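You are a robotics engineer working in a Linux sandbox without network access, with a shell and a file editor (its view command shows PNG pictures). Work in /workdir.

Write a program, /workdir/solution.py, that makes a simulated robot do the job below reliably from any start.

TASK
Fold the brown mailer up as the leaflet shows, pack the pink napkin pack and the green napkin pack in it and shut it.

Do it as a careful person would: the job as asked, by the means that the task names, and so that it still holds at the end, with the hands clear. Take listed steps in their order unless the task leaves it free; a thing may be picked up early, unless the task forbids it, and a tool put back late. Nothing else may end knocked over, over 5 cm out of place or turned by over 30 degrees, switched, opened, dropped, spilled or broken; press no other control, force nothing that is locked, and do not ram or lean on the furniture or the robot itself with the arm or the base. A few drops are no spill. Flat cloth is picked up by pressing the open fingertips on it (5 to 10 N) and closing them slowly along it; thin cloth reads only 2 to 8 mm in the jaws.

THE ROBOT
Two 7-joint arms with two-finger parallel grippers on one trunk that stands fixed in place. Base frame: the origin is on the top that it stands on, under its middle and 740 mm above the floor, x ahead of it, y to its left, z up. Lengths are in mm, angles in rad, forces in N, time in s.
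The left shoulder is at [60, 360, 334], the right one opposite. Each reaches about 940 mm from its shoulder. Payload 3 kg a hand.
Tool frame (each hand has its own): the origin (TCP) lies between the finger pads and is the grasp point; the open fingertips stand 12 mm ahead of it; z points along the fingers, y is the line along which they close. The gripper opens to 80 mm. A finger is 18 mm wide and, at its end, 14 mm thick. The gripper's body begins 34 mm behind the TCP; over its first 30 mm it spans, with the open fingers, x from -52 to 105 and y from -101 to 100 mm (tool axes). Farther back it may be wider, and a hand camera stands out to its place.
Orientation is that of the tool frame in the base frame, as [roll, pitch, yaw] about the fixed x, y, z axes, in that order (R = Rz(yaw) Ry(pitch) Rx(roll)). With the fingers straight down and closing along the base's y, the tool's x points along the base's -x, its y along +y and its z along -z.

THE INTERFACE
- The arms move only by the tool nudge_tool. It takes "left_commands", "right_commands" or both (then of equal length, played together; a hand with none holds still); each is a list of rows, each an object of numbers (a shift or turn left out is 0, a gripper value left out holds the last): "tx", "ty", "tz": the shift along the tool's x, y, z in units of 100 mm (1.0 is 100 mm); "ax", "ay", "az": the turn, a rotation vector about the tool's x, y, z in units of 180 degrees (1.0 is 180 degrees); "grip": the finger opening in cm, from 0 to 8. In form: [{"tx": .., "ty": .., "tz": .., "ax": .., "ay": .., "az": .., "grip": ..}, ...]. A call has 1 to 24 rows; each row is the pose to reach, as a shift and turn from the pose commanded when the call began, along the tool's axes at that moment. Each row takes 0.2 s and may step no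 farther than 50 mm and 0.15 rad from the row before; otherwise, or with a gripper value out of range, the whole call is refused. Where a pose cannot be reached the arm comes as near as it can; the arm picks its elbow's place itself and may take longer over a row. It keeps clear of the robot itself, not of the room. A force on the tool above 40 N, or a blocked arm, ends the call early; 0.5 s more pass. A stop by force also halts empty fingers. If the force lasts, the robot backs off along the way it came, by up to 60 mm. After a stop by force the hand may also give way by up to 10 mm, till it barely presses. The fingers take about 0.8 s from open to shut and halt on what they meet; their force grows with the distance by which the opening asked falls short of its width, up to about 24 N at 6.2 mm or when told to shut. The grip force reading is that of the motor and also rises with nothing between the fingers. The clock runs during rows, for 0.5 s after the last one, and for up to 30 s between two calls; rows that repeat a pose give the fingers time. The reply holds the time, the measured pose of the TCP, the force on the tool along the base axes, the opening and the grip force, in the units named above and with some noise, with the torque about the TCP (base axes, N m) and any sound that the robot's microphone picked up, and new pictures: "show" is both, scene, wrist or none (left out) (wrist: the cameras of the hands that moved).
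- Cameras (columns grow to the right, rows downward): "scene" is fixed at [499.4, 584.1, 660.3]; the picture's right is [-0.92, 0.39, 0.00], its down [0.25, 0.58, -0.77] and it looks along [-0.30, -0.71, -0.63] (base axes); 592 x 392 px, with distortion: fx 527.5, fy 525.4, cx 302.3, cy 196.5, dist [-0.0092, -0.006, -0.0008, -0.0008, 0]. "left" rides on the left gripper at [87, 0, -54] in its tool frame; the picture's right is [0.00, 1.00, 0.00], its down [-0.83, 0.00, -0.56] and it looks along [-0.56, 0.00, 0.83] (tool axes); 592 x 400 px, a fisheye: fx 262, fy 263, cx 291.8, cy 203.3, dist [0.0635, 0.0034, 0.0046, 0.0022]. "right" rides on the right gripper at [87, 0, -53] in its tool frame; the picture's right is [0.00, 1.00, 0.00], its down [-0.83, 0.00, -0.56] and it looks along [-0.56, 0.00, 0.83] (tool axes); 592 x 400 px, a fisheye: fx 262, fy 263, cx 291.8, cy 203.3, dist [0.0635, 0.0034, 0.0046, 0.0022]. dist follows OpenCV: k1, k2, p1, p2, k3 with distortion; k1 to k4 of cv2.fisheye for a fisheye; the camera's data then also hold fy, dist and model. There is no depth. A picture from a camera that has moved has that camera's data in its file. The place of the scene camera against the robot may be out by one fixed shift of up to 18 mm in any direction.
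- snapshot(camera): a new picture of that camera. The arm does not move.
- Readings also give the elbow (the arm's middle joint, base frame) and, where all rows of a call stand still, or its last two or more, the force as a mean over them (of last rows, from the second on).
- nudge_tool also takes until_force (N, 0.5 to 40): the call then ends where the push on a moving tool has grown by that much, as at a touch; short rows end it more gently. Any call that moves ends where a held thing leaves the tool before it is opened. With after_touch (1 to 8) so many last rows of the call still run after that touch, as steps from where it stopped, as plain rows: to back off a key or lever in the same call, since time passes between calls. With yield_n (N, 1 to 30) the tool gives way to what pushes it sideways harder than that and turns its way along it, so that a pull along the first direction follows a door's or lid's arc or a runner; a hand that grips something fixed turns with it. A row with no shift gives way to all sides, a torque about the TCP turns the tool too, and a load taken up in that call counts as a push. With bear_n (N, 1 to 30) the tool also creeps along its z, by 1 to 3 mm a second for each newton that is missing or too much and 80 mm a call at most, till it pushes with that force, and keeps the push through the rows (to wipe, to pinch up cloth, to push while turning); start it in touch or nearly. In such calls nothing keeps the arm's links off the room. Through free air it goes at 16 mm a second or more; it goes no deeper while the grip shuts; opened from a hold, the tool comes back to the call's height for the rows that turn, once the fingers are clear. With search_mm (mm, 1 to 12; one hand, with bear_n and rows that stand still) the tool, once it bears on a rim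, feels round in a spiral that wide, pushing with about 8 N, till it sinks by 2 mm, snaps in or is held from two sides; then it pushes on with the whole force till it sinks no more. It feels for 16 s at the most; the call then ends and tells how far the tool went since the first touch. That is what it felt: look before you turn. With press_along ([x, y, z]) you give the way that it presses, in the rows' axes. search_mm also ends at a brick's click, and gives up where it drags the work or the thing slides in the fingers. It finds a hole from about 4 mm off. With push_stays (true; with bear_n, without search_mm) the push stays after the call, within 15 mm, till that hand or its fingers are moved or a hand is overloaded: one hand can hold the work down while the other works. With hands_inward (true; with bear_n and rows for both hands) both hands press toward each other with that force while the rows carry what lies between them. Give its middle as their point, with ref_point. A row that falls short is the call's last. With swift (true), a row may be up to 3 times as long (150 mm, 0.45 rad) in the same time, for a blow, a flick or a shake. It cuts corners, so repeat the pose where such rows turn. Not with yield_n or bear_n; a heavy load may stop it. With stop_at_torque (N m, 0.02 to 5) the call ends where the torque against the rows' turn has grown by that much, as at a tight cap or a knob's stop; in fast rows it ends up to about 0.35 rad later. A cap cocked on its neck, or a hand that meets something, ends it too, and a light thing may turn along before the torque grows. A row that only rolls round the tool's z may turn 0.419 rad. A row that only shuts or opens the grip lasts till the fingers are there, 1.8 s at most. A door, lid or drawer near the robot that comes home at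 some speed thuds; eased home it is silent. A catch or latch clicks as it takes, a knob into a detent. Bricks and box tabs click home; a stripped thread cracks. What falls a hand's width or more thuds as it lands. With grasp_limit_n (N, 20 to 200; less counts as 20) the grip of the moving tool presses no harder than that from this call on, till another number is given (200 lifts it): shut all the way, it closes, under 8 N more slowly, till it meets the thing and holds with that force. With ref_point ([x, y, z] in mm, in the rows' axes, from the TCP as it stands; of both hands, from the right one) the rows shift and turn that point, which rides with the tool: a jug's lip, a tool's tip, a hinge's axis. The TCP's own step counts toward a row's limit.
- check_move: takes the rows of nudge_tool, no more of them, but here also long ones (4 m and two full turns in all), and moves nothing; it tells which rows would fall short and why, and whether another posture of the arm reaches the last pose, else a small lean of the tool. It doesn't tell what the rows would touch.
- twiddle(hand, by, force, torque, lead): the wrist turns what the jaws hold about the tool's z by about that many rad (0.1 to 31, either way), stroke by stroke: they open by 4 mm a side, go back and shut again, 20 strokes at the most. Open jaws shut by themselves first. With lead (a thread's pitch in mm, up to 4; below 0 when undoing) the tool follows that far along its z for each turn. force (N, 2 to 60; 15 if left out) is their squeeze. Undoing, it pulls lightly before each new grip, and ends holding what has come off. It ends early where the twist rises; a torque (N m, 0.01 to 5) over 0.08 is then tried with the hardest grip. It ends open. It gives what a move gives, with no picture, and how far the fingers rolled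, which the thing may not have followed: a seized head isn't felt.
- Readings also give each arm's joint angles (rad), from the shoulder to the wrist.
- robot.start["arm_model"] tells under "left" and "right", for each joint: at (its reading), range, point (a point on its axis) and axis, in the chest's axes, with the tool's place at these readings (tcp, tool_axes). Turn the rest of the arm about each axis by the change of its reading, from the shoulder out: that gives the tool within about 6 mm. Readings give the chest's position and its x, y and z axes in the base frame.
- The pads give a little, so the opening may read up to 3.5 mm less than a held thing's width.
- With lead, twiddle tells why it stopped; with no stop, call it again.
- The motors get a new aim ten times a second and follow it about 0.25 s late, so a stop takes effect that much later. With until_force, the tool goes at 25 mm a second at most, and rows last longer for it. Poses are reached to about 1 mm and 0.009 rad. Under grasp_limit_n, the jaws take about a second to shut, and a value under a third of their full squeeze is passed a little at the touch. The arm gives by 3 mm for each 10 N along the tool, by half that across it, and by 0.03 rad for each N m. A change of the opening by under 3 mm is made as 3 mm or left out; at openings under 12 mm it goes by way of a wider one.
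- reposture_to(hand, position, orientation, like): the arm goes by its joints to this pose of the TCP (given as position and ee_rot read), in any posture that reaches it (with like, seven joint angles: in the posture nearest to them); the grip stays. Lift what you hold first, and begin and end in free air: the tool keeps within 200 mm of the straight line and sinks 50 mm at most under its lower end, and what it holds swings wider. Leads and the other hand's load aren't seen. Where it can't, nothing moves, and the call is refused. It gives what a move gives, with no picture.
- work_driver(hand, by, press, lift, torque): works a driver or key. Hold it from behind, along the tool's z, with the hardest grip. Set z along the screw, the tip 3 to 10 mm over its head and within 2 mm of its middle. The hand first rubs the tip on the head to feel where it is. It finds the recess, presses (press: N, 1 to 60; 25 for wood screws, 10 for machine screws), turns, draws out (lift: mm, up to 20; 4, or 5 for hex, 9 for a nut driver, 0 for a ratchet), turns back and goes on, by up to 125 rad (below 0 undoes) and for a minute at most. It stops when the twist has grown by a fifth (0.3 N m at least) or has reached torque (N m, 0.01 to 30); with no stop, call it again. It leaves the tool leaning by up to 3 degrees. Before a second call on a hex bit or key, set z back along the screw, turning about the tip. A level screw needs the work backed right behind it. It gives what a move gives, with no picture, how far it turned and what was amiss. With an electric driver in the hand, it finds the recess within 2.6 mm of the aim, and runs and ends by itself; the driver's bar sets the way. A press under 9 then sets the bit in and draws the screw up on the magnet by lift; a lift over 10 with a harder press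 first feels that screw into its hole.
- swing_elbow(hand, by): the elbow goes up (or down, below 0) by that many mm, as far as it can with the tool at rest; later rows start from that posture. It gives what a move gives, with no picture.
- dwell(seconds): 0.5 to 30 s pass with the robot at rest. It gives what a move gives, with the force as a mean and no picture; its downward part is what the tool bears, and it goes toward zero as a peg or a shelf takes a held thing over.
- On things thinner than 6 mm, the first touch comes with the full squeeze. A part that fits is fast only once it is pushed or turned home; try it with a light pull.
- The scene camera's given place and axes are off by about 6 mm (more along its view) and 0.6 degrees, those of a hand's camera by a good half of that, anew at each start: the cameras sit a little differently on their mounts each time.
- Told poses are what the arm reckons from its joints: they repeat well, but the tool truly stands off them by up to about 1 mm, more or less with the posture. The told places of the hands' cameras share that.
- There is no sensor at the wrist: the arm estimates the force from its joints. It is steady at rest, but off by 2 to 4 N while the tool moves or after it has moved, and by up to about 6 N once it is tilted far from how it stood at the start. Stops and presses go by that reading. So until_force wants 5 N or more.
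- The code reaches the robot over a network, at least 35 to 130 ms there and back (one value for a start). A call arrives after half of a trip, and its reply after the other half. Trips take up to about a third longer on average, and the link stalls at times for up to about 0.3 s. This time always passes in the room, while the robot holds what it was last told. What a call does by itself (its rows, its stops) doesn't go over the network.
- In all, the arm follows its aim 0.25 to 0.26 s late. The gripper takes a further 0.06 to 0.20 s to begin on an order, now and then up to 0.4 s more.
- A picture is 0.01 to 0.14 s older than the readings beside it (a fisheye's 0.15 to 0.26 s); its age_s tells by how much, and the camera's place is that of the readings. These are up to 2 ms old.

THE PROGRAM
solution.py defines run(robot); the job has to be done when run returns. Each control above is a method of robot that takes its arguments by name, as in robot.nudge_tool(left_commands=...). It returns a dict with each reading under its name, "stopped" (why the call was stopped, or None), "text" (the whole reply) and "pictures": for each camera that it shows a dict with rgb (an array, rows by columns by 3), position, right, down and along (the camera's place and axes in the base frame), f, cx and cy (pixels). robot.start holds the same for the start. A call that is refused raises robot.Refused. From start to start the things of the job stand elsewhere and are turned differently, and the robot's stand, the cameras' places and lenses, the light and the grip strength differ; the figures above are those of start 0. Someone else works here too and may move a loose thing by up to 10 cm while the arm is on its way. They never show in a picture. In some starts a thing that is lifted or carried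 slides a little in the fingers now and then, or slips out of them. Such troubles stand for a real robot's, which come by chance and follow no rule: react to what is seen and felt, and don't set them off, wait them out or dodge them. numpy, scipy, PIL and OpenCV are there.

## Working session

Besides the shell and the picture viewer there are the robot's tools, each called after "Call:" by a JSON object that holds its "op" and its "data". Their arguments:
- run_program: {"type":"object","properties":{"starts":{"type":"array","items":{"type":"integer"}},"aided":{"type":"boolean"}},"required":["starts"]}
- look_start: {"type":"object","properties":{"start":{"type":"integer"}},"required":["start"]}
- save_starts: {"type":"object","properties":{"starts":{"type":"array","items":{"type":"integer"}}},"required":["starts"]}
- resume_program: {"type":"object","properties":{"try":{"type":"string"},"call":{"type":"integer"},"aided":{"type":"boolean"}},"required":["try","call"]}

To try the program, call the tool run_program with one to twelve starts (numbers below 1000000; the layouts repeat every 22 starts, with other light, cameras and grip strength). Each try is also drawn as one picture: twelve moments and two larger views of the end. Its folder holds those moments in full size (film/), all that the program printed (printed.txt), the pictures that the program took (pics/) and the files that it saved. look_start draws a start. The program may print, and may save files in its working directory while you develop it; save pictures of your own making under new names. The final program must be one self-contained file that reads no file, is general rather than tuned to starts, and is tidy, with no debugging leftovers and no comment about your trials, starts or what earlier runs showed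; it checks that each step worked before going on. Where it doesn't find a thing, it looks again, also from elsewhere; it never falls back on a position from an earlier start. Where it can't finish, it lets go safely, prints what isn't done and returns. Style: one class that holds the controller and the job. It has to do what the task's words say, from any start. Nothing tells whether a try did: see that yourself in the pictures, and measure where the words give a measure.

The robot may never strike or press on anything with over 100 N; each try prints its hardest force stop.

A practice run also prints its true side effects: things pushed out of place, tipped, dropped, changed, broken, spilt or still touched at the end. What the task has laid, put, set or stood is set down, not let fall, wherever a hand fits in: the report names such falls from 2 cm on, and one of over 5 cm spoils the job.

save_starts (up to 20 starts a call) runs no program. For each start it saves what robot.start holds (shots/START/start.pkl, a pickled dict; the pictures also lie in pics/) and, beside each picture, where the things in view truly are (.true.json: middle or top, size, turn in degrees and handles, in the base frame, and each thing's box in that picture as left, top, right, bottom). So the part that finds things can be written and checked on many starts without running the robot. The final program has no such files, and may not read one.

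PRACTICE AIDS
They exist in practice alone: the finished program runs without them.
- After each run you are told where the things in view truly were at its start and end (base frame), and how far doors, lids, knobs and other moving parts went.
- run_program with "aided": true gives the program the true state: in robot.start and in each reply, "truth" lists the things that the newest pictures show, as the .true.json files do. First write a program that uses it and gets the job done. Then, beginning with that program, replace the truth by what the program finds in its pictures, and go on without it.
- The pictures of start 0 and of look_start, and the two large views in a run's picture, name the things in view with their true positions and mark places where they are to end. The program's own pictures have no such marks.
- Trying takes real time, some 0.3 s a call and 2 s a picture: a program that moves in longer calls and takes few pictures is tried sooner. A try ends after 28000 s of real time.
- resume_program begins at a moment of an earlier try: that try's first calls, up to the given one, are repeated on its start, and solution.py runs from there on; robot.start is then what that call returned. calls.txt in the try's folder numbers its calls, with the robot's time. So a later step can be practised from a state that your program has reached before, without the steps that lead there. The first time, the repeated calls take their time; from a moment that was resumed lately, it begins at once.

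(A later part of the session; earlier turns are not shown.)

```bash
cd /workdir/dev; ls; wc parts/*; cat parts/1_head.py parts/2_arm.py
```

```text
cam.py
ck
dbg.py
dl.py
dry.py
dryall.sh
dryjob.py
drysum.sh
e1.py
e10.py
e11.py
e12.py
e13.py
e14.py
e15.py
e16.py
e2.py
e3.py
e4.py
e5.py
e6.py
e7.py
e8.py
e9.py
ed.py
geo.py
hh.py
kin.py
lib0.py
lock.py
log.pkl
mk.sh
mock.py
mont.py
old
parts
pl.py
rd.py
rs.py
t1.py
t10.py
t11.py
t12.py
t13.py
t14.py
t15.py
t16.py
t17.py
t18.py
t2.py
t3.py
t4.py
t5.py
t6.py
t7.py
t8.py
t9.py
vt.py
x1.py
x2.py
x3.py
x4.py
x5.py
x6.py
x7.py
x8.py
x9.py
  242  1778 11296 parts/1_head.py
  272  1686 14931 parts/2_arm.py
  146   761  7676 parts/3_move.py
  312  1954 17923 parts/4_see.py
  189  1501 10744 parts/5_strokes.py
  473  2720 25307 parts/6_job.py
 1634 10400 87877 total
"""Fold a roll-end mailer, pack two napkin packs in it and shut it, with two arms.

Lengths are in mm, joint angles in rad and all other angles in degrees. Poses are 4 x 4
matrices. The mailer's frame lies under the middle of its base, y towards the lid, z up.
A stroke is a list of legs, and a leg is a list of (tool pose, finger opening).
"""
import itertools
from collections import namedtuple
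from contextlib import contextmanager, suppress

import cv2
import numpy as np
from scipy.ndimage import map_coordinates
from scipy.optimize import least_squares
from scipy.sparse.csgraph import dijkstra
from scipy.spatial.transform import Rotation

HANDS = ("left", "right")
OTHER = {"left": "right", "right": "left"}
SIDES = {"left": -1, "right": 1}
UP = np.array([0.0, 0.0, 1.0])
EYE = np.eye(4)
FLIP_X = np.diag([-1.0, 1, 1, 1])
FLIP_Y = np.diag([1.0, -1, 1, 1])


def unit(vector):
    vector = np.asarray(vector, float)
    return vector / np.linalg.norm(vector, axis=-1, keepdims=True)


def cos_sin(angle):
    return np.cos(np.radians(angle)), np.sin(np.radians(angle))


def pose(point=(0, 0, 0), turn=(0, 0, 0)):
    """The pose with this origin and rotation vector."""
    result = np.eye(4)
    result[:3, :3] = cv2.Rodrigues(np.radians(np.array(turn, float)))[0]
    result[:3, 3] = point
    return result


def about(point, turn):
    """A turn about an axis through a point."""
    return pose(point, turn) @ pose(np.negative(point))


def lying(place):
    """Poses on the table for places (..., 3) given as x, y and yaw."""
    place = np.asarray(place, float)
    cos, sin = cos_sin(place[..., 2])
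    result = np.tile(EYE, place.shape[:-1] + (1, 1))
    result[..., 0, 0] = result[..., 1, 1] = cos
    result[..., 1, 0], result[..., 0, 1] = sin, -sin
    result[..., :2, 3] = place[..., :2]
    return result


def carry(frame, points):
    """Points (n, 3) of one or more frames, in the frames' parent."""
    return points @ frame[..., :3, :3].swapaxes(-1, -2) + frame[..., None, :3, 3]


def grid(*axes):
    return np.array(list(itertools.product(*axes)), float)


def wrap(angle):
    return (angle + 180) % 360 - 180


def effort(places, other):
    """How far places (..., 3) are from another one; a degree counts as much as a mm."""
    return np.linalg.norm((places - other)[..., :2], axis=-1) + np.abs(wrap(places[..., 2] - other[2]))


def tool(tip, along, camera):
    """The tool pose with the middle of the fingertips at tip."""
    along = unit(along)
    camera = unit(camera - along * (along @ camera))
    result = np.eye(4)
    result[:3] = np.column_stack([camera, np.cross(along, camera), along, tip - 12 * along])
    return result


def jaws(point, lean, toward, camera, across=0):
    """A hand that closes along toward and leans that way; point lies across from its tips' middle."""
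    toward = np.array([*toward, 0.0])
    cos, sin = cos_sin(lean)
    tip = np.asarray(point) - across * (cos * toward - sin * UP)
    return tool(tip, -sin * toward - cos * UP, camera * np.cross(toward, UP))


def tipped(point, lean, toward):
    """A hand that has its camera on the side toward and leans that way."""
    toward = np.array([*toward, 0.0])
    cos, sin = cos_sin(lean)
    return tool(np.asarray(point, float), -sin * toward - cos * UP, toward)


def shifted(leg, x=0, y=0, z=0, gap=None):
    """A leg of one pose: the last pose of leg, shifted."""
    return [(pose((x, y, z)) @ leg[-1][0], leg[-1][1] if gap is None else gap)]


def mirrored(stroke, side):
    """A stroke written for the mailer's right side, on the given side."""
    return [[(FLIP_X @ aim @ FLIP_Y if side < 0 else aim, gap) for aim, gap in leg] for leg in stroke]


def distance(first, second):
    """The shift and the turn between two poses."""
    cos = (np.trace(first[:3, :3].T @ second[:3, :3]) - 1) / 2
    return np.linalg.norm(second[:3, 3] - first[:3, 3]), np.degrees(np.arccos(np.clip(cos, -1, 1)))


def between(first, second, step, turn):
    """Evenly spaced poses after first, up to second."""
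    count = int(max(1, np.ceil(np.max(np.divide(distance(first, second), (step, turn))))))
    swing = Rotation.from_matrix(first[:3, :3].T @ second[:3, :3]).as_rotvec(degrees=True)
    shift = second[:3, 3] - first[:3, 3]
    return [pose(shift * share) @ first @ pose(turn=swing * share)
            for share in np.arange(1, count + 1) / count]


# The right arm (the left one is its mirror image): joints, and balls that stand for its links.
SHOULDER = np.array([60.0, -360.0, 0.0])
LOWEST = np.array([-2.862, -1.728, -2.862, 0.105, -2.862, -0.576, -3.648])
HIGHEST = np.array([2.862, 1.728, 2.862, 3.037, 2.862, 3.124, 2.077])
JOINT_SIGN = np.array([1.0, 1, 1, -1, 1, -1, 1])
JOINT_ZERO = np.array([0, 0, 0, 0, 0, np.pi, np.pi / 4])
LINKS = [pose(turn=(twist, 0, 0)) @ pose((length, 0, offset)) for length, twist, offset in (
    (0, 0, 334), (0, -90, 0), (0, 90, 316), (82.5, 90, 0), (-82.5, -90, 384), (0, 90, 0), (88, 90, 0))]
FLANGE = pose((0, 0, 207.2), (0, 0, 135))
BALLS = np.array([  # link, x, y, z, radius
    (0, 0, 0, 30, 80), (0, 0, 0, 110, 62), (0, -90, 0, 20, 85),
    (1, 0, 0, -150, 57), (1, 0, -40, -75, 62), (1, 0, -75, 0, 66),
    (2, 0, 0, 0, 60), (2, 0, 0, 75, 66), (2, 0, -75, 40, 62), (2, 0, -170, 0, 57),
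    (3, 0, 0, -90, 57), (3, 41, 30, -45, 62), (3, 82, 60, 0, 64),
    (4, 0, 0, 60, 64), (4, -41, 55, 30, 62), (4, -82, 115, 0, 57),
    (5, 0, 10, -215, 57), (5, 0, 45, -165, 44), (5, 0, 76, -120, 35), (5, 0, 95, -70, 38),
    (5, 0, 70, 0, 54), (5, 0, 97, -5, 50),
    (6, 0, 0, 5, 57), (6, 44, 15, 0, 54), (6, 88, -15, 0, 50), (6, 88, 45, 0, 51),
    (7, 0, 0, 78, 49), (7, 55, 55, 84, 24),
    (8, 0, 0, -70, 38), (8, 0, 36, -70, 38), (8, 0, -36, -70, 38), (8, 0, 70, -58, 34),
    (8, 0, -70, -58, 34), (8, 0, 72, -80, 34), (8, 0, -72, -80, 34), (8, -40, 0, -70, 26),
    (8, 94, 0, -70, 21), (8, 62, 0, -84, 15), (8, 0, 0, -10, 24),
    (8, 0, 45, -8, 22), (8, 0, -45, -8, 22)], float)
BALL_LINK, BALL_RADIUS = BALLS[:, 0].astype(int), BALLS[:, 4]
BALL_CENTRE = np.column_stack([BALLS[:, 1:4], np.ones(len(BALLS))])
ROOT, OUTER, WRIST, HAND = BALL_LINK <= 2, BALL_LINK >= 3, BALL_LINK >= 5, BALL_LINK == 8
SWIVELS = (0, -0.35, 0.35, -0.7, 0.7, -1.1, 1.1, -1.5, 1.5)
HOME = tipped((170, -750, 330), 0, (-1, 0))
LENS = np.array([87.0, 0.0, -54.0])  # a hand's camera, in the tool's frame
AMPLE = 22  # a clearance that needs no bettering
DEMANDS = (33, 2), (15, 6), (5, 12)  # clearances that a way should keep, and how much less at its ends
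TALLEST = 270  # nothing on the table is taller
JUT = 20  # a fingertip gets under card that juts this far over the table's edge
INLAND = [(0, 0, 55)]  # the middle of the folded mailer keeps this far from the table's edge
BACKED = [(-70, -59, 20)]  # the table lies under the hand that holds the front wall
LID_HOLDS = (-8, 16, -1), (-5, 22, 1), (-20, 12, 1), (-45, 0, 1)  # holds on the front wall that clear the wings

# Obstacles are boxes: frame, lowest corner, highest corner.
POST = [(EYE, (-44, -44, 0), (44, 44, 80)), (EYE, (-100, -32, 75), (55, 32, 110)),
        (EYE, (-20, -20, 0), (20, 20, 1000))]
ARM_FEET = [(EYE, (-95, y - 90, 0), (135, y + 90, 300)) for y in (-360, 360)]

# The mailer's blank: for each panel its parent, a point and the axis of its crease, and its outline.
CARD = 3.0
PANELS = {
    "base": (None, None, None, [(-98.2, -59), (98.2, -59), (98.2, 59), (-98.2, 59)]),
    "front wall": ("base", (0, -59), (-1, 0), [(-94.8, -116.7), (94.8, -116.7), (94.8, -59), (-94.8, -59)]),
    "back wall": ("base", (0, 59), (1, 0), [(-94.8, 59), (94.8, 59), (94.8, 117.7), (-94.8, 117.7)]),
    "lid": ("back wall", (0, 117.7), (1, 0), [(-86, 117.7), (86, 117.7), (86, 232.3), (-86, 232.3)]),
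    "tuck": ("lid", (0, 232.3), (1, 0), [(80.5, 232.3), (80.5, 264), (75, 278), (61, 283.3),
                                         (-61, 283.3), (-75, 278), (-80.5, 264), (-80.5, 232.3)])}
EAR = [(94.8, 61.5), (145, 61.5), (148, 64.5), (148, 98), (124, 112), (94.8, 114)]
SIDE_PANELS = {
    "front ear": ("front wall", [(x, -y) for x, y in EAR]),
    "back ear": ("back wall", EAR),
    "outer wall": ("base", [(98.2, -59.3), (157.3, -59.3), (157.3, 59.3), (98.2, 59.3)]),
    "wall top": ("{} outer wall", [(157.3, -55), (164.2, -55), (164.2, 55), (157.3, 55)]),
    "inner wall": ("{} wall top", [(164.2, -55), (219.5, -52.5), (219.5, 52.5), (164.2, 55)]),
    "wing": ("lid", [(86, 121), (98, 125), (113, 136), (126, 152), (134.5, 168), (134.5, 206), (86, 224)])}
PANELS.update({
    f"{side} {name}": (parent.format(side), (sign * outline[0][0], 0), (0, -sign),
                       [(sign * x, y) for x, y in outline])
    for side, sign in SIDES.items() for name, (parent, outline) in SIDE_PANELS.items()})
LID, TUCK = 114.6, 51.7  # their lengths
SET = 0.595  # the share of its widest fold that a crease keeps
EAR_SET = 70  # an ear folded less than this is in the side wall's way
WING_SET = 83  # a wing folded less than this lands on the side wall
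PACK = np.array([105.0, 52.0, 16.0])
GRASPS = [(lean, offset, skew) for lean, offset in ((0, 22), (-25, -25), (-25, 25), (25, 30), (-42, -30))
          for skew in (0, -20, 20)]
COLOURS = ("pink", "green")

# The kinds of pixels, and their tints: log(red / green) and log(blue / green), less the table's.
UNSEEN, TABLE, FLOOR, WHITE, BROWN, PINK, GREEN = range(7)
TINTS = np.array([(0, 0), (0.04, -0.175), (0.19, -0.23), (0.39, -0.5), (0.48, -0.13), (-0.12, -0.45)], np.float32)
ROOM = (TABLE, FLOOR)
FRINGE = 0.8  # a thing's colour spreads by so many pixels past its edge
GOOD_MATCH, FAIR_MATCH = 0.012, 0.06  # shares of a silhouette that a picture may belie
OVERVIEWS = ((70, -600), 180, -4, 450), ((260, -150), 180, 6, 480)  # target, bearing, tilt, distance
CELL = 2  # the map of the table's plane
MAP = np.stack(np.meshgrid(np.arange(-600, 900, CELL), np.arange(-1100, 1100, CELL), 0, indexing="ij"), -1)[:, :, 0]


# A task: the working hand, the ways to make each of its strokes, the ways in which the other hand may
# hold the mailer meanwhile (none: it rests), the points of the mailer (x, y, how far) that have to lie
# so far inside the table's edge (below 0: outside of it), and the side of the mailer that is worked on.
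Task = namedtuple("Task", "hand strokes holds points side", defaults=((), (), None))


class Setback(Exception):
    """A step did not go as it should."""


class MailerJob:
    """The controller and the job."""

    def __init__(self, robot):
        self.robot = robot
        self.reading = dict(robot.start)
        self.aim = {hand: self.measured(hand) for hand in HANDS}
        self.place = None
        self.angles = dict.fromkeys(PANELS, 0.0)
        self.packs = {}
        self.carried = self.grasp = None
        self.doubted = None
        self.shut = False
        self.chance = np.random.default_rng(0)
        self.blank_rings = np.array([self.rings(outline, CARD) for *_, outline in PANELS.values()])
        self.table_tints = {}
        self.mounts = dict.fromkeys(HANDS, EYE)
        # Until it has been surveyed, the table counts as endless and as covered with tall things.
        self.table = np.array([(1.0, 0.0, 9999.0)])
        self.clutter = np.full(MAP.shape[:2], -999.0)
        self.seen_angles = dict(self.angles)
        self.packed = {}

    # ---------------------------------------------------------------- the arms' model

    @staticmethod
    def link_frames(joints):
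        """The frames of the right arm's links and tool for postures (..., 7)."""
        angle = joints * JOINT_SIGN + JOINT_ZERO
        frames = np.empty(joints.shape[:-1] + (9, 4, 4))
        frames[..., 0, :, :] = pose(SHOULDER)
        for index, link in enumerate(LINKS):
            parent = frames[..., index, :, :]
            frame = (parent.reshape(-1, 4) @ link).reshape(parent.shape)
            cos, sin = np.cos(angle[..., index, None]), np.sin(angle[..., index, None])
            frames[..., index + 1, :, 0] = frame[..., 0] * cos + frame[..., 1] * sin
            frames[..., index + 1, :, 1] = frame[..., 1] * cos - frame[..., 0] * sin
            frames[..., index + 1, :, 2:] = frame[..., 2:]
        frames[..., 8, :, :] = frames[..., 7, :, :] @ FLANGE
        return frames

    @staticmethod
    def as_right(hand, frame):
        return FLIP_Y @ frame @ FLIP_Y if hand == "left" else frame

    def follow(self, hand, joints, goal, rounds=3, free=np.ones(7)):
        """The postures that the arm takes on its way to goal, and by how much they miss it."""
        goal = self.as_right(hand, goal)
        for done in range(rounds + 1):
            frames = self.link_frames(joints)
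            tcp = frames[..., 8, :, :]
            shift = goal[..., :3, 3] - tcp[..., :3, 3]
            if done == rounds:
                askew = np.abs(tcp[..., :3, :3] - goal[..., :3, :3]).max((-1, -2))
                return joints, np.linalg.norm(shift, axis=-1) + 100 * askew
            turn = np.cross(tcp[..., :3, :3], goal[..., :3, :3], axis=-2).sum(-1) / 2
            axes = frames[..., 1:8, :3, 2] * (JOINT_SIGN * free)[:, None]
            arms = tcp[..., None, :3, 3] - frames[..., 1:8, :3, 3]
            effect = np.concatenate([np.cross(axes, arms) / 1000, axes], -1)
            wanted = np.concatenate([shift / 1000, turn], -1)[..., None]
            step = (effect @ np.linalg.solve(effect.swapaxes(-1, -2) @ effect + 3e-5 * np.eye(6), wanted))[..., 0]
            joints = joints + step / np.maximum(1, 2 * np.abs(step).max(-1, keepdims=True))

    def posture(self, hand, goal, swivel):
        """Elbow-up postures for goal, with the upper arm rolled by swivel."""
        own = self.as_right(hand, goal)
        wrist = own[..., :3, 3] - 207 * own[..., :3, 2] - SHOULDER
        reach = np.hypot(wrist[..., 0], wrist[..., 1])
        joints = np.zeros(np.broadcast(reach, swivel).shape + (7,))
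        joints[..., 1] = np.clip((reach - 480) / 350, -0.7, 1.2)
        joints[..., 0] = np.arctan2(wrist[..., 1], wrist[..., 0]) - 0.9 * np.asarray(swivel)
        joints[..., 2] = swivel
        joints[..., 3] = np.clip(3.7 - reach / 340, 0.8, 2.8)
        joints[..., 5] = np.pi - joints[..., 1] - joints[..., 3]
        axes = self.link_frames(joints)[..., 8, :3, :3].swapaxes(-1, -2) @ own[..., :3, :3]
        joints[..., 6] = np.arctan2(axes[..., 1, 0] - axes[..., 0, 1], axes[..., 0, 0] + axes[..., 1, 1])
        return self.unwound(self.follow(hand, joints, goal, 9, np.arange(7) != 2)[0])

    @staticmethod
    def unwound(joints):
        middle = (LOWEST[6] + HIGHEST[6]) / 2
        joints[..., 6] = middle + np.radians(wrap(np.degrees(joints[..., 6] - middle)))
        return joints

    def joints(self, hand):
        return np.array(self.reading[f"{hand}_joint angles"], float)

    def balls(self, hand, joints):
        frames = self.link_frames(joints)[..., BALL_LINK, :3, :]
        return np.einsum("...kij,kj->...ki", frames, BALL_CENTRE) * (1, SIDES[hand], 1)

    @staticmethod
    def ball_gaps(first, second, first_radius=BALL_RADIUS, second_radius=BALL_RADIUS):
        squares = ((first ** 2).sum(-1)[..., None] + (second ** 2).sum(-1)[..., None, :]
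                   - 2 * first @ second.swapaxes(-1, -2))
        return np.sqrt(np.maximum(squares, 0)) - first_radius[:, None] - second_radius

    @staticmethod
    def box_gap(points, radius, boxes):
        """The least distance of balls (..., n, 3) from the boxes; below 0 inside."""
        least = np.full(points.shape[:-2], 999.0)
        for frame, low, high in boxes:
            local = (points - frame[..., None, :3, 3]) @ frame[..., :3, :3]
            out = np.maximum(np.subtract(low, local), local - high)
            gap = np.linalg.norm(np.maximum(out, 0), axis=-1) + np.minimum(out.max(-1), 0) - radius
            least = np.minimum(least, gap.min(-1, initial=999))
        return least

    def table_gap(self, balls, which):
        balls = balls[..., which, :]
        return (np.hypot(np.minimum(self.on_table(balls), 0), np.maximum(balls[..., 2], 0)) - BALL_RADIUS[which]).min(-1)

    def clutter_gap(self, points, radius):
        """The least distance of balls (..., n, 3) from what else stands on the table."""
        cell = np.clip((points[..., :2] - MAP[0, 0, :2]) / CELL, 0, np.subtract(MAP.shape[:2], 1)).astype(int)
        beside, above = self.clutter[cell[..., 0], cell[..., 1]], points[..., 2] - TALLEST
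        inside = np.minimum(np.maximum(beside, above), 0)
        return (np.hypot(np.maximum(beside, 0), np.maximum(above, 0)) + inside - radius).min(-1)

    def clearance(self, joints, balls):
        """How far postures keep from their joints' ends, themselves, the table and the furniture."""
        arm = OUTER & ~HAND
        own = self.ball_gaps(balls[..., WRIST, :], balls[..., ROOT, :], BALL_RADIUS[WRIST], BALL_RADIUS[ROOT])
        return np.min([400 * np.minimum(joints - LOWEST, HIGHEST - joints).min(-1), own.min((-1, -2)),
                       self.table_gap(balls, arm),
                       self.box_gap(balls[..., OUTER, :], BALL_RADIUS[OUTER], POST),
                       self.clutter_gap(balls[..., OUTER, :], BALL_RADIUS[OUTER])], 0)

    def apart(self, first, second):
        """The distance between the arms; a stroke itself keeps the two hands apart."""
        return (self.ball_gaps(first, second) + 76 * np.outer(HAND, HAND) - 8 * HAND - 8 * HAND[:, None]).min((-1, -2))

    # ---------------------------------------------------------------- the mailer's model

    @staticmethod
    def panel_frames(angles):
        """For each panel, what takes it from the flat blank to its place in the mailer's frame."""
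        frames = {None: EYE}
        for name, (parent, point, axis, _) in PANELS.items():
            fold = about((*point, CARD / 2), np.array([*axis, 0]) * angles[name]) if parent else EYE
            frames[name] = frames[parent] @ fold
        return frames

    def outlines(self, angles, step=30):
        """Points round each panel, in the mailer's frame."""
        frames, points = self.panel_frames(angles), {}
        for name, (*_, outline) in PANELS.items():
            corners = np.array([(x, y, CARD / 2) for x, y in outline])
            points[name] = carry(frames[name], np.vstack([
                np.linspace(start, end, int(np.linalg.norm(end - start) / step) + 1, endpoint=False)
                for start, end in zip(corners, np.roll(corners, -1, 0))]))
        return points

    def card_boxes(self, frame, shrink=0):
        """Boxes round the panels that stand up."""
        return [(frame, points.min(0) + shrink, points.max(0) - shrink)
                for points in self.outlines(self.angles).values() if points[:, 2].max() > 20]

    def pack_boxes(self, but=None):
        return [(lying(place), PACK * (-0.5, -0.5, 0), PACK * (0.5, 0.5, 1))
                for colour, place in self.packs.items() if colour != but]

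    def on_table(self, points):
        """How far points (..., 2 or 3) lie inside the table's edges."""
        return (self.table[:, 2] - points[..., :2] @ self.table[:, :2].T).min(-1)

    def room(self, places):
        """How much room the mailer has at these places, and how safely it lies on the table."""
        frames = lying(places)
        points = np.vstack(list(self.outlines(self.angles).values()))
        weight = carry(frames, points.mean(0)[None])[..., 0, :]
        standing = carry(frames, points[points[:, 2] > 8])
        return np.min([self.on_table(weight) - 10, self.on_table(frames[..., :3, 3]) - 10,
                       self.clutter_gap(carry(frames, points), 0),
                       self.box_gap(carry(frames, points), 0, self.pack_boxes()),
                       self.box_gap(standing, 0, POST + ARM_FEET)], 0)

    # ---------------------------------------------------------------- planning

    @staticmethod
    def landmarks(stroke):
        """Enough poses along a stroke to plan it by."""
        kept = [stroke[0][0][0]]
        for leg in stroke:
            aims = [kept[-1]] + [aim for aim, _ in leg]
            for aim in [aim for pair in zip(aims, aims[1:]) for aim in between(*pair, 25, 7)]:
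                if np.max(np.divide(distance(kept[-1], aim), (45, 13))) > 1:
                    kept.append(aim)
            if np.max(np.divide(distance(kept[-1], aims[-1]), (10, 3))) > 1:
                kept.append(aims[-1])
        return np.array(kept)

    def sweep(self, hand, paths, frames, joints=None):
        """Clearance, first posture and balls for tool paths (n, k, 4, 4), for each swivel."""
        if joints is None:
            joints = self.posture(hand, paths[:, None, 0], SWIVELS)
        first, swept, least = joints, [], 999
        arm, boxes = OUTER & ~HAND, self.card_boxes(EYE)
        for index in range(paths.shape[1]):
            joints, miss = self.follow(hand, joints, paths[:, None, index])
            balls = self.balls(hand, joints)
            card = [(frames[:, None, min(index, frames.shape[1] - 1)], low, high) for _, low, high in boxes]
            least = np.minimum(least, np.min([
                self.clearance(joints, balls), np.where(miss > 3, -miss, 999),
                self.box_gap(balls[..., arm, :], BALL_RADIUS[arm], card) + 6], 0))
            swept.append(balls)
        return least, first, np.stack(swept, 2)

    def solo_sweep(self, hand, paths, frames, joints=None):
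        """A sweep while the other arm rests."""
        least, first, swept = self.sweep(hand, paths, frames, joints)
        return np.minimum(least, self.apart(swept, self.balls(OTHER[hand], self.home_posture())).min(-1)), first, swept

    def options(self, hand, frames, ways):
        """Sweeps of all ways to make a stroke, as (clearance, way, first posture, balls)."""
        found = []
        for way in ways:
            least, first, swept = self.sweep(hand, frames[:, None] @ self.landmarks(way), frames[:, None])
            least = np.minimum(least, 1.5 * AMPLE) - 2 * np.abs(SWIVELS)
            found += [(least[:, index], way, first[:, index], swept[:, index]) for index in range(len(SWIVELS))]
        return found

    def plan(self, frames, task):
        """The clearance that a task leaves at each frame, and the best choices at the first one."""
        hand, strokes, holds = task[:3]
        work = [self.options(hand, frames, ways) for ways in strokes]
        resting = self.balls(OTHER[hand], self.home_posture())
        holders = self.options(OTHER[hand], frames, holds) or [
            (np.full(len(frames), 999.0), None, [None], np.tile(resting, (len(frames), 1, 1, 1)))]
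        best, chosen = np.full(len(frames), -999.0), None
        for least, hold, hold_posture, hold_balls in holders:
            least, choice = np.minimum(least, self.jut(frames, task)), [(hold, hold_posture[0])]
            for options in work:
                top, pick = np.full(len(frames), -999.0), None
                for own, way, posture, balls in options:
                    value = np.minimum(own, least)
                    live = value > np.maximum(top, best)
                    if live.any():
                        gap = self.apart(balls[live], hold_balls[live, -1:]).min(1)
                        value[live] = np.minimum(value[live], gap)
                        if live[0] and value[0] > top[0]:
                            pick = (way, posture[0])
                        top[live] = np.maximum(top[live], value[live])
                least = np.minimum(least, top)
                choice.append(pick)
            if least[0] > best[0]:
                chosen = choice
            best = np.maximum(best, least)
        return best, chosen

    @staticmethod
    def tasks(sides, strokes, holds, points):
        """A task that is written for the mailer's right side, on these sides and for either hand."""
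        return [Task(hand, [[mirrored(way, SIDES[side]) for way in ways] for ways in strokes],
                     [mirrored(hold, SIDES[side]) for hold in holds], np.multiply(points, (SIDES[side], 1, 1)), side)
                for side in sides for hand in HANDS]

    @staticmethod
    def sketch(task):
        """A task cut down to one pose for each way, which is quick to plan."""
        return task._replace(strokes=[[[way[len(way) // 2][-1:]] for way in ways] for ways in task.strokes],
                             holds=[[hold[-1][-1:]] for hold in task.holds])

    def jut(self, frames, task):
        """By how much a task's points lie farther inside the table's edge than they must, or outside."""
        points = np.reshape(task.points, (-1, 3))
        spare = np.sign(points[:, 2]) * (self.on_table(carry(frames, points * (1, 1, 0))) - points[:, 2])
        return spare.min(1, initial=2 * AMPLE)

    def grasp_plan(self, hand, colour, grasps):
        """The clearance, stroke and first posture of the best way, however odd, to take up a pack."""
        frame, mailer = lying(self.packs[colour]), lying(self.place)
        boxes = self.card_boxes(mailer)
        best = (-999, None, None)
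        for (lean, offset, skew), end in itertools.product(grasps, (1, -1)):
            oddness = abs(lean) / 3 + abs(skew) / 4
            if 1.5 * AMPLE - oddness < best[0] + 4:
                continue
            stroke = self.pick_stroke(end, lean, offset, skew)
            path = frame @ self.landmarks(stroke)
            seeds = np.tile(self.posture(hand, path[0], 0), (75, 1))
            swing, seeds[:, 2], seeds[:, 4] = grid((-1.1, 0, 1.1), (-1.1, -0.5, 0, 0.5, 1.1), (-2.2, -1, 0, 1, 2.2)).T
            seeds[:, 0] += swing
            seeds[:, 3] = np.minimum(seeds[:, 3], 2.8)
            seeds = self.unwound(self.follow(hand, seeds, path[0], 20)[0])
            least, _, swept = self.solo_sweep(hand, path[None], mailer[None, None], seeds[None])
            least = np.minimum(least[0], self.box_gap(swept[0][..., HAND, :], BALL_RADIUS[HAND], boxes).min(-1) + 10)
            score = np.minimum(least, 1.5 * AMPLE) - np.abs(seeds[:, [2, 4]]) @ (2, 3) - oddness
            if least[score.argmax()] > 0 and score.max() > best[0]:
                best = (score.max(), stroke, seeds[score.argmax()])
        return best

    def home_posture(self):
        return self.posture("right", HOME, 0)
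```

```bash
cd /workdir/dev; cat parts/3_move.py
```

```text
    # ---------------------------------------------------------------- moving

    def call(self, control, **arguments):
        reply = getattr(self.robot, control)(**arguments)
        self.reading.update(reply)
        return reply

    def measured(self, hand):
        turn = Rotation.from_euler("xyz", self.reading[f"{hand}_ee_rot"]).as_rotvec(degrees=True)
        return pose(self.reading[f"{hand}_position"], turn)

    def opening(self, hand):
        return self.reading[f"{hand}_gripper_width"]

    def wait(self, seconds):
        self.call("dwell", seconds=seconds)

    def move(self, hand, leg, step=40, turn=8, frame=None, laden=False, **options):
        """Take the tool along a leg (of the mailer's frame, unless told), by such steps a row.

        Gives what was heard. Unless the hand is laden, card may come and go between its fingers.
        """
        frame = lying(self.place) if frame is None else frame
        rows = [(self.aim[hand], None)]
        for aim, gap in leg:
            rows += [(part, gap) for part in between(rows[-1][0], frame @ aim, step, turn)]
        rows, heard = rows[1:], ""
        while rows:
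            batch = rows[:24]
            reply = self.call("nudge_tool", **{f"{hand}_commands": [self.row(hand, *row) for row in batch]}, **options)
            heard += str(reply.get("heard") or "")
            stop = reply["stopped"]
            if stop:
                self.aim[hand] = self.measured(hand)
                if laden or "left the tool" not in stop:
                    raise Setback(f"the {hand} hand was {stop}")
                rows = rows[np.argmin([sum(distance(self.aim[hand], aim)) for aim, _ in batch]):]
                continue
            self.aim[hand], rows = batch[-1][0], rows[24:]
            give = 5 + 0.4 * np.linalg.norm(reply[f"{hand}_contact_force"])
            if distance(self.aim[hand], self.measured(hand))[0] > give:
                self.aim[hand] = self.measured(hand)
                raise Setback(f"the {hand} hand fell short of its aim")
        return heard

    def row(self, hand, aim, gap):
        change = np.linalg.inv(self.aim[hand]) @ aim
        turn = Rotation.from_matrix(change[:3, :3]).as_rotvec() / np.pi
        row = dict(zip(("tx", "ty", "tz", "ax", "ay", "az"), map(float, [*change[:3, 3] / 100, *turn])))
        return row if gap is None else {**row, "grip": float(gap) / 10}

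    def grip(self, hand, gap, **options):
        return self.move(hand, [(self.aim[hand], gap)], frame=EYE, **options)

    def rise(self, hand, height):
        self.move(hand, shifted([(self.aim[hand], None)], z=height), step=25, frame=EYE)

    def waypoints(self, hand, start, goal):
        """Postures that a way may pass: some near its ends, and some high over the table."""
        ends = self.as_right(hand, self.link_frames(np.array([start, goal]))[:, 8])
        lifts = np.array([pose(lift) for lift in ((0, 0, 80), (0, 0, 170), (80, 0, 170), (-60, 0, 170), (0, 80, 170),
                                                  (0, -80, 170), (120, 0, 20), (200, 0, 90), (140, 0, 250))])
        lifted = [self.follow(hand, np.tile(joints, (len(lifts), 1)), lifts @ end, 6)[0]
                  for joints, end in zip((start, goal), ends)]
        aloft = np.array([tipped((x, -SIDES[hand] * y, 360), 0, (-1, 0)) for x, y in grid((330, 480), (0, 250, 500))])
        high = np.vstack([self.posture(hand, aloft, swivel) for swivel in {0, round(goal[2]), round(start[2])}]
                         + [self.home_posture()])
        rolled = [np.append(joints[:6], roll) for joints in high for roll in (start[6], goal[6])]
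        return np.vstack([*lifted, rolled])

    def route(self, hand, goal):
        """Postures that lead from the present one to goal, clear of everything."""
        start = self.joints(hand)
        boxes = self.pack_boxes(self.carried) + ([] if self.place is None else self.card_boxes(lying(self.place)))
        other = self.balls(OTHER[hand], self.joints(OTHER[hand]))

        def gaps(joints):
            balls = self.balls(hand, joints)
            return np.stack([self.clearance(joints, balls), self.ball_gaps(balls, other).min((-1, -2)),
                             self.box_gap(balls[:, OUTER], BALL_RADIUS[OUTER] + 45 * bool(self.carried), boxes),
                             self.table_gap(balls, HAND) - 10], -1), balls[:, HAND].mean(1)

        def grade(joints):
            """How many of the demands postures fail; near the way's tight ends, less is asked of them."""
            found, points = gaps(joints)
            away = np.linalg.norm(points[:, None] - end_points, axis=-1)
            expected = (end_gaps + 0.12 * away[..., None]).min(1)
            return sum((found < np.minimum(expected - give, wanted)).any(1) for wanted, give in DEMANDS)

        end_gaps, end_points = gaps(np.array([start, goal]))
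        nodes = np.vstack([start, goal, self.waypoints(hand, start, goal)])
        for _ in range(4):
            grades = grade(nodes)
            grades = np.maximum(grades, grades[:, None])
            length, checked = np.abs(nodes[:, None] - nodes).max(-1) + 0.8, set()
            while len(checked) < 400:
                total, before = dijkstra(length + np.take((0, 4, 12, np.inf), grades), indices=0, return_predecessors=True)
                if np.isinf(total[1]):
                    break
                way = [1]
                while way[0]:
                    way.insert(0, before[way[0]])
                pair = next((pair for pair in list(zip(way, way[1:]))[::-1] if pair not in checked), None)
                if not pair:
                    return nodes[way]
                checked.add(pair)
                grades[pair] = grade(np.linspace(*nodes[list(pair)], int(length[pair] * 24) - 16)).max()
            more = np.repeat([start, goal], 60, 0) + self.chance.normal(0, 0.3, (120, 7))
            nodes = np.vstack([nodes, more[grade(more) < 2]])
        raise Setback(f"the {hand} arm finds no free way")

    def take_posture(self, hand, joints, like=None):
        aim = self.as_right(hand, self.link_frames(joints)[8])
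        try:
            reply = self.call("reposture_to", hand=hand, position=aim[:3, 3].tolist(),
                              orientation=Rotation.from_matrix(aim[:3, :3]).as_euler("xyz").tolist(),
                              like=(joints if like is None else like).tolist())
        except self.robot.Refused:
            self.move(hand, [(aim, None)], frame=EYE)
            return
        self.aim[hand] = self.measured(hand) if reply["stopped"] else aim
        if reply["stopped"]:
            raise Setback(f"the {hand} arm was stopped: {reply['stopped']}")

    def travel(self, hand, goal):
        """Go through free air to a posture, by hops so short that the tool's way is nearly straight."""
        if np.abs(goal - self.joints(hand)).max() < 0.03:
            return
        nodes = self.route(hand, goal)
        for start, end in zip(nodes, nodes[1:]):
            way = self.link_frames(np.linspace(start, end, 7))[:, 8, :3, 3]
            bow = np.linalg.norm(way - np.linspace(way[0], way[-1], 7), axis=1).max()
            for joints in np.linspace(start, end, int(np.sqrt(bow / 35)) + 2)[1:]:
                self.take_posture(hand, joints)
        error = self.joints(hand) - goal
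        if np.abs(error).max() > 0.06:
            self.take_posture(hand, goal, goal - error)

    def resting(self, hand):
        return np.abs(self.joints(hand) - self.home_posture()).max() < 0.25

    def rest(self, *hands):
        for hand in hands:
            if not self.resting(hand):
                self.travel(hand, self.home_posture())
```

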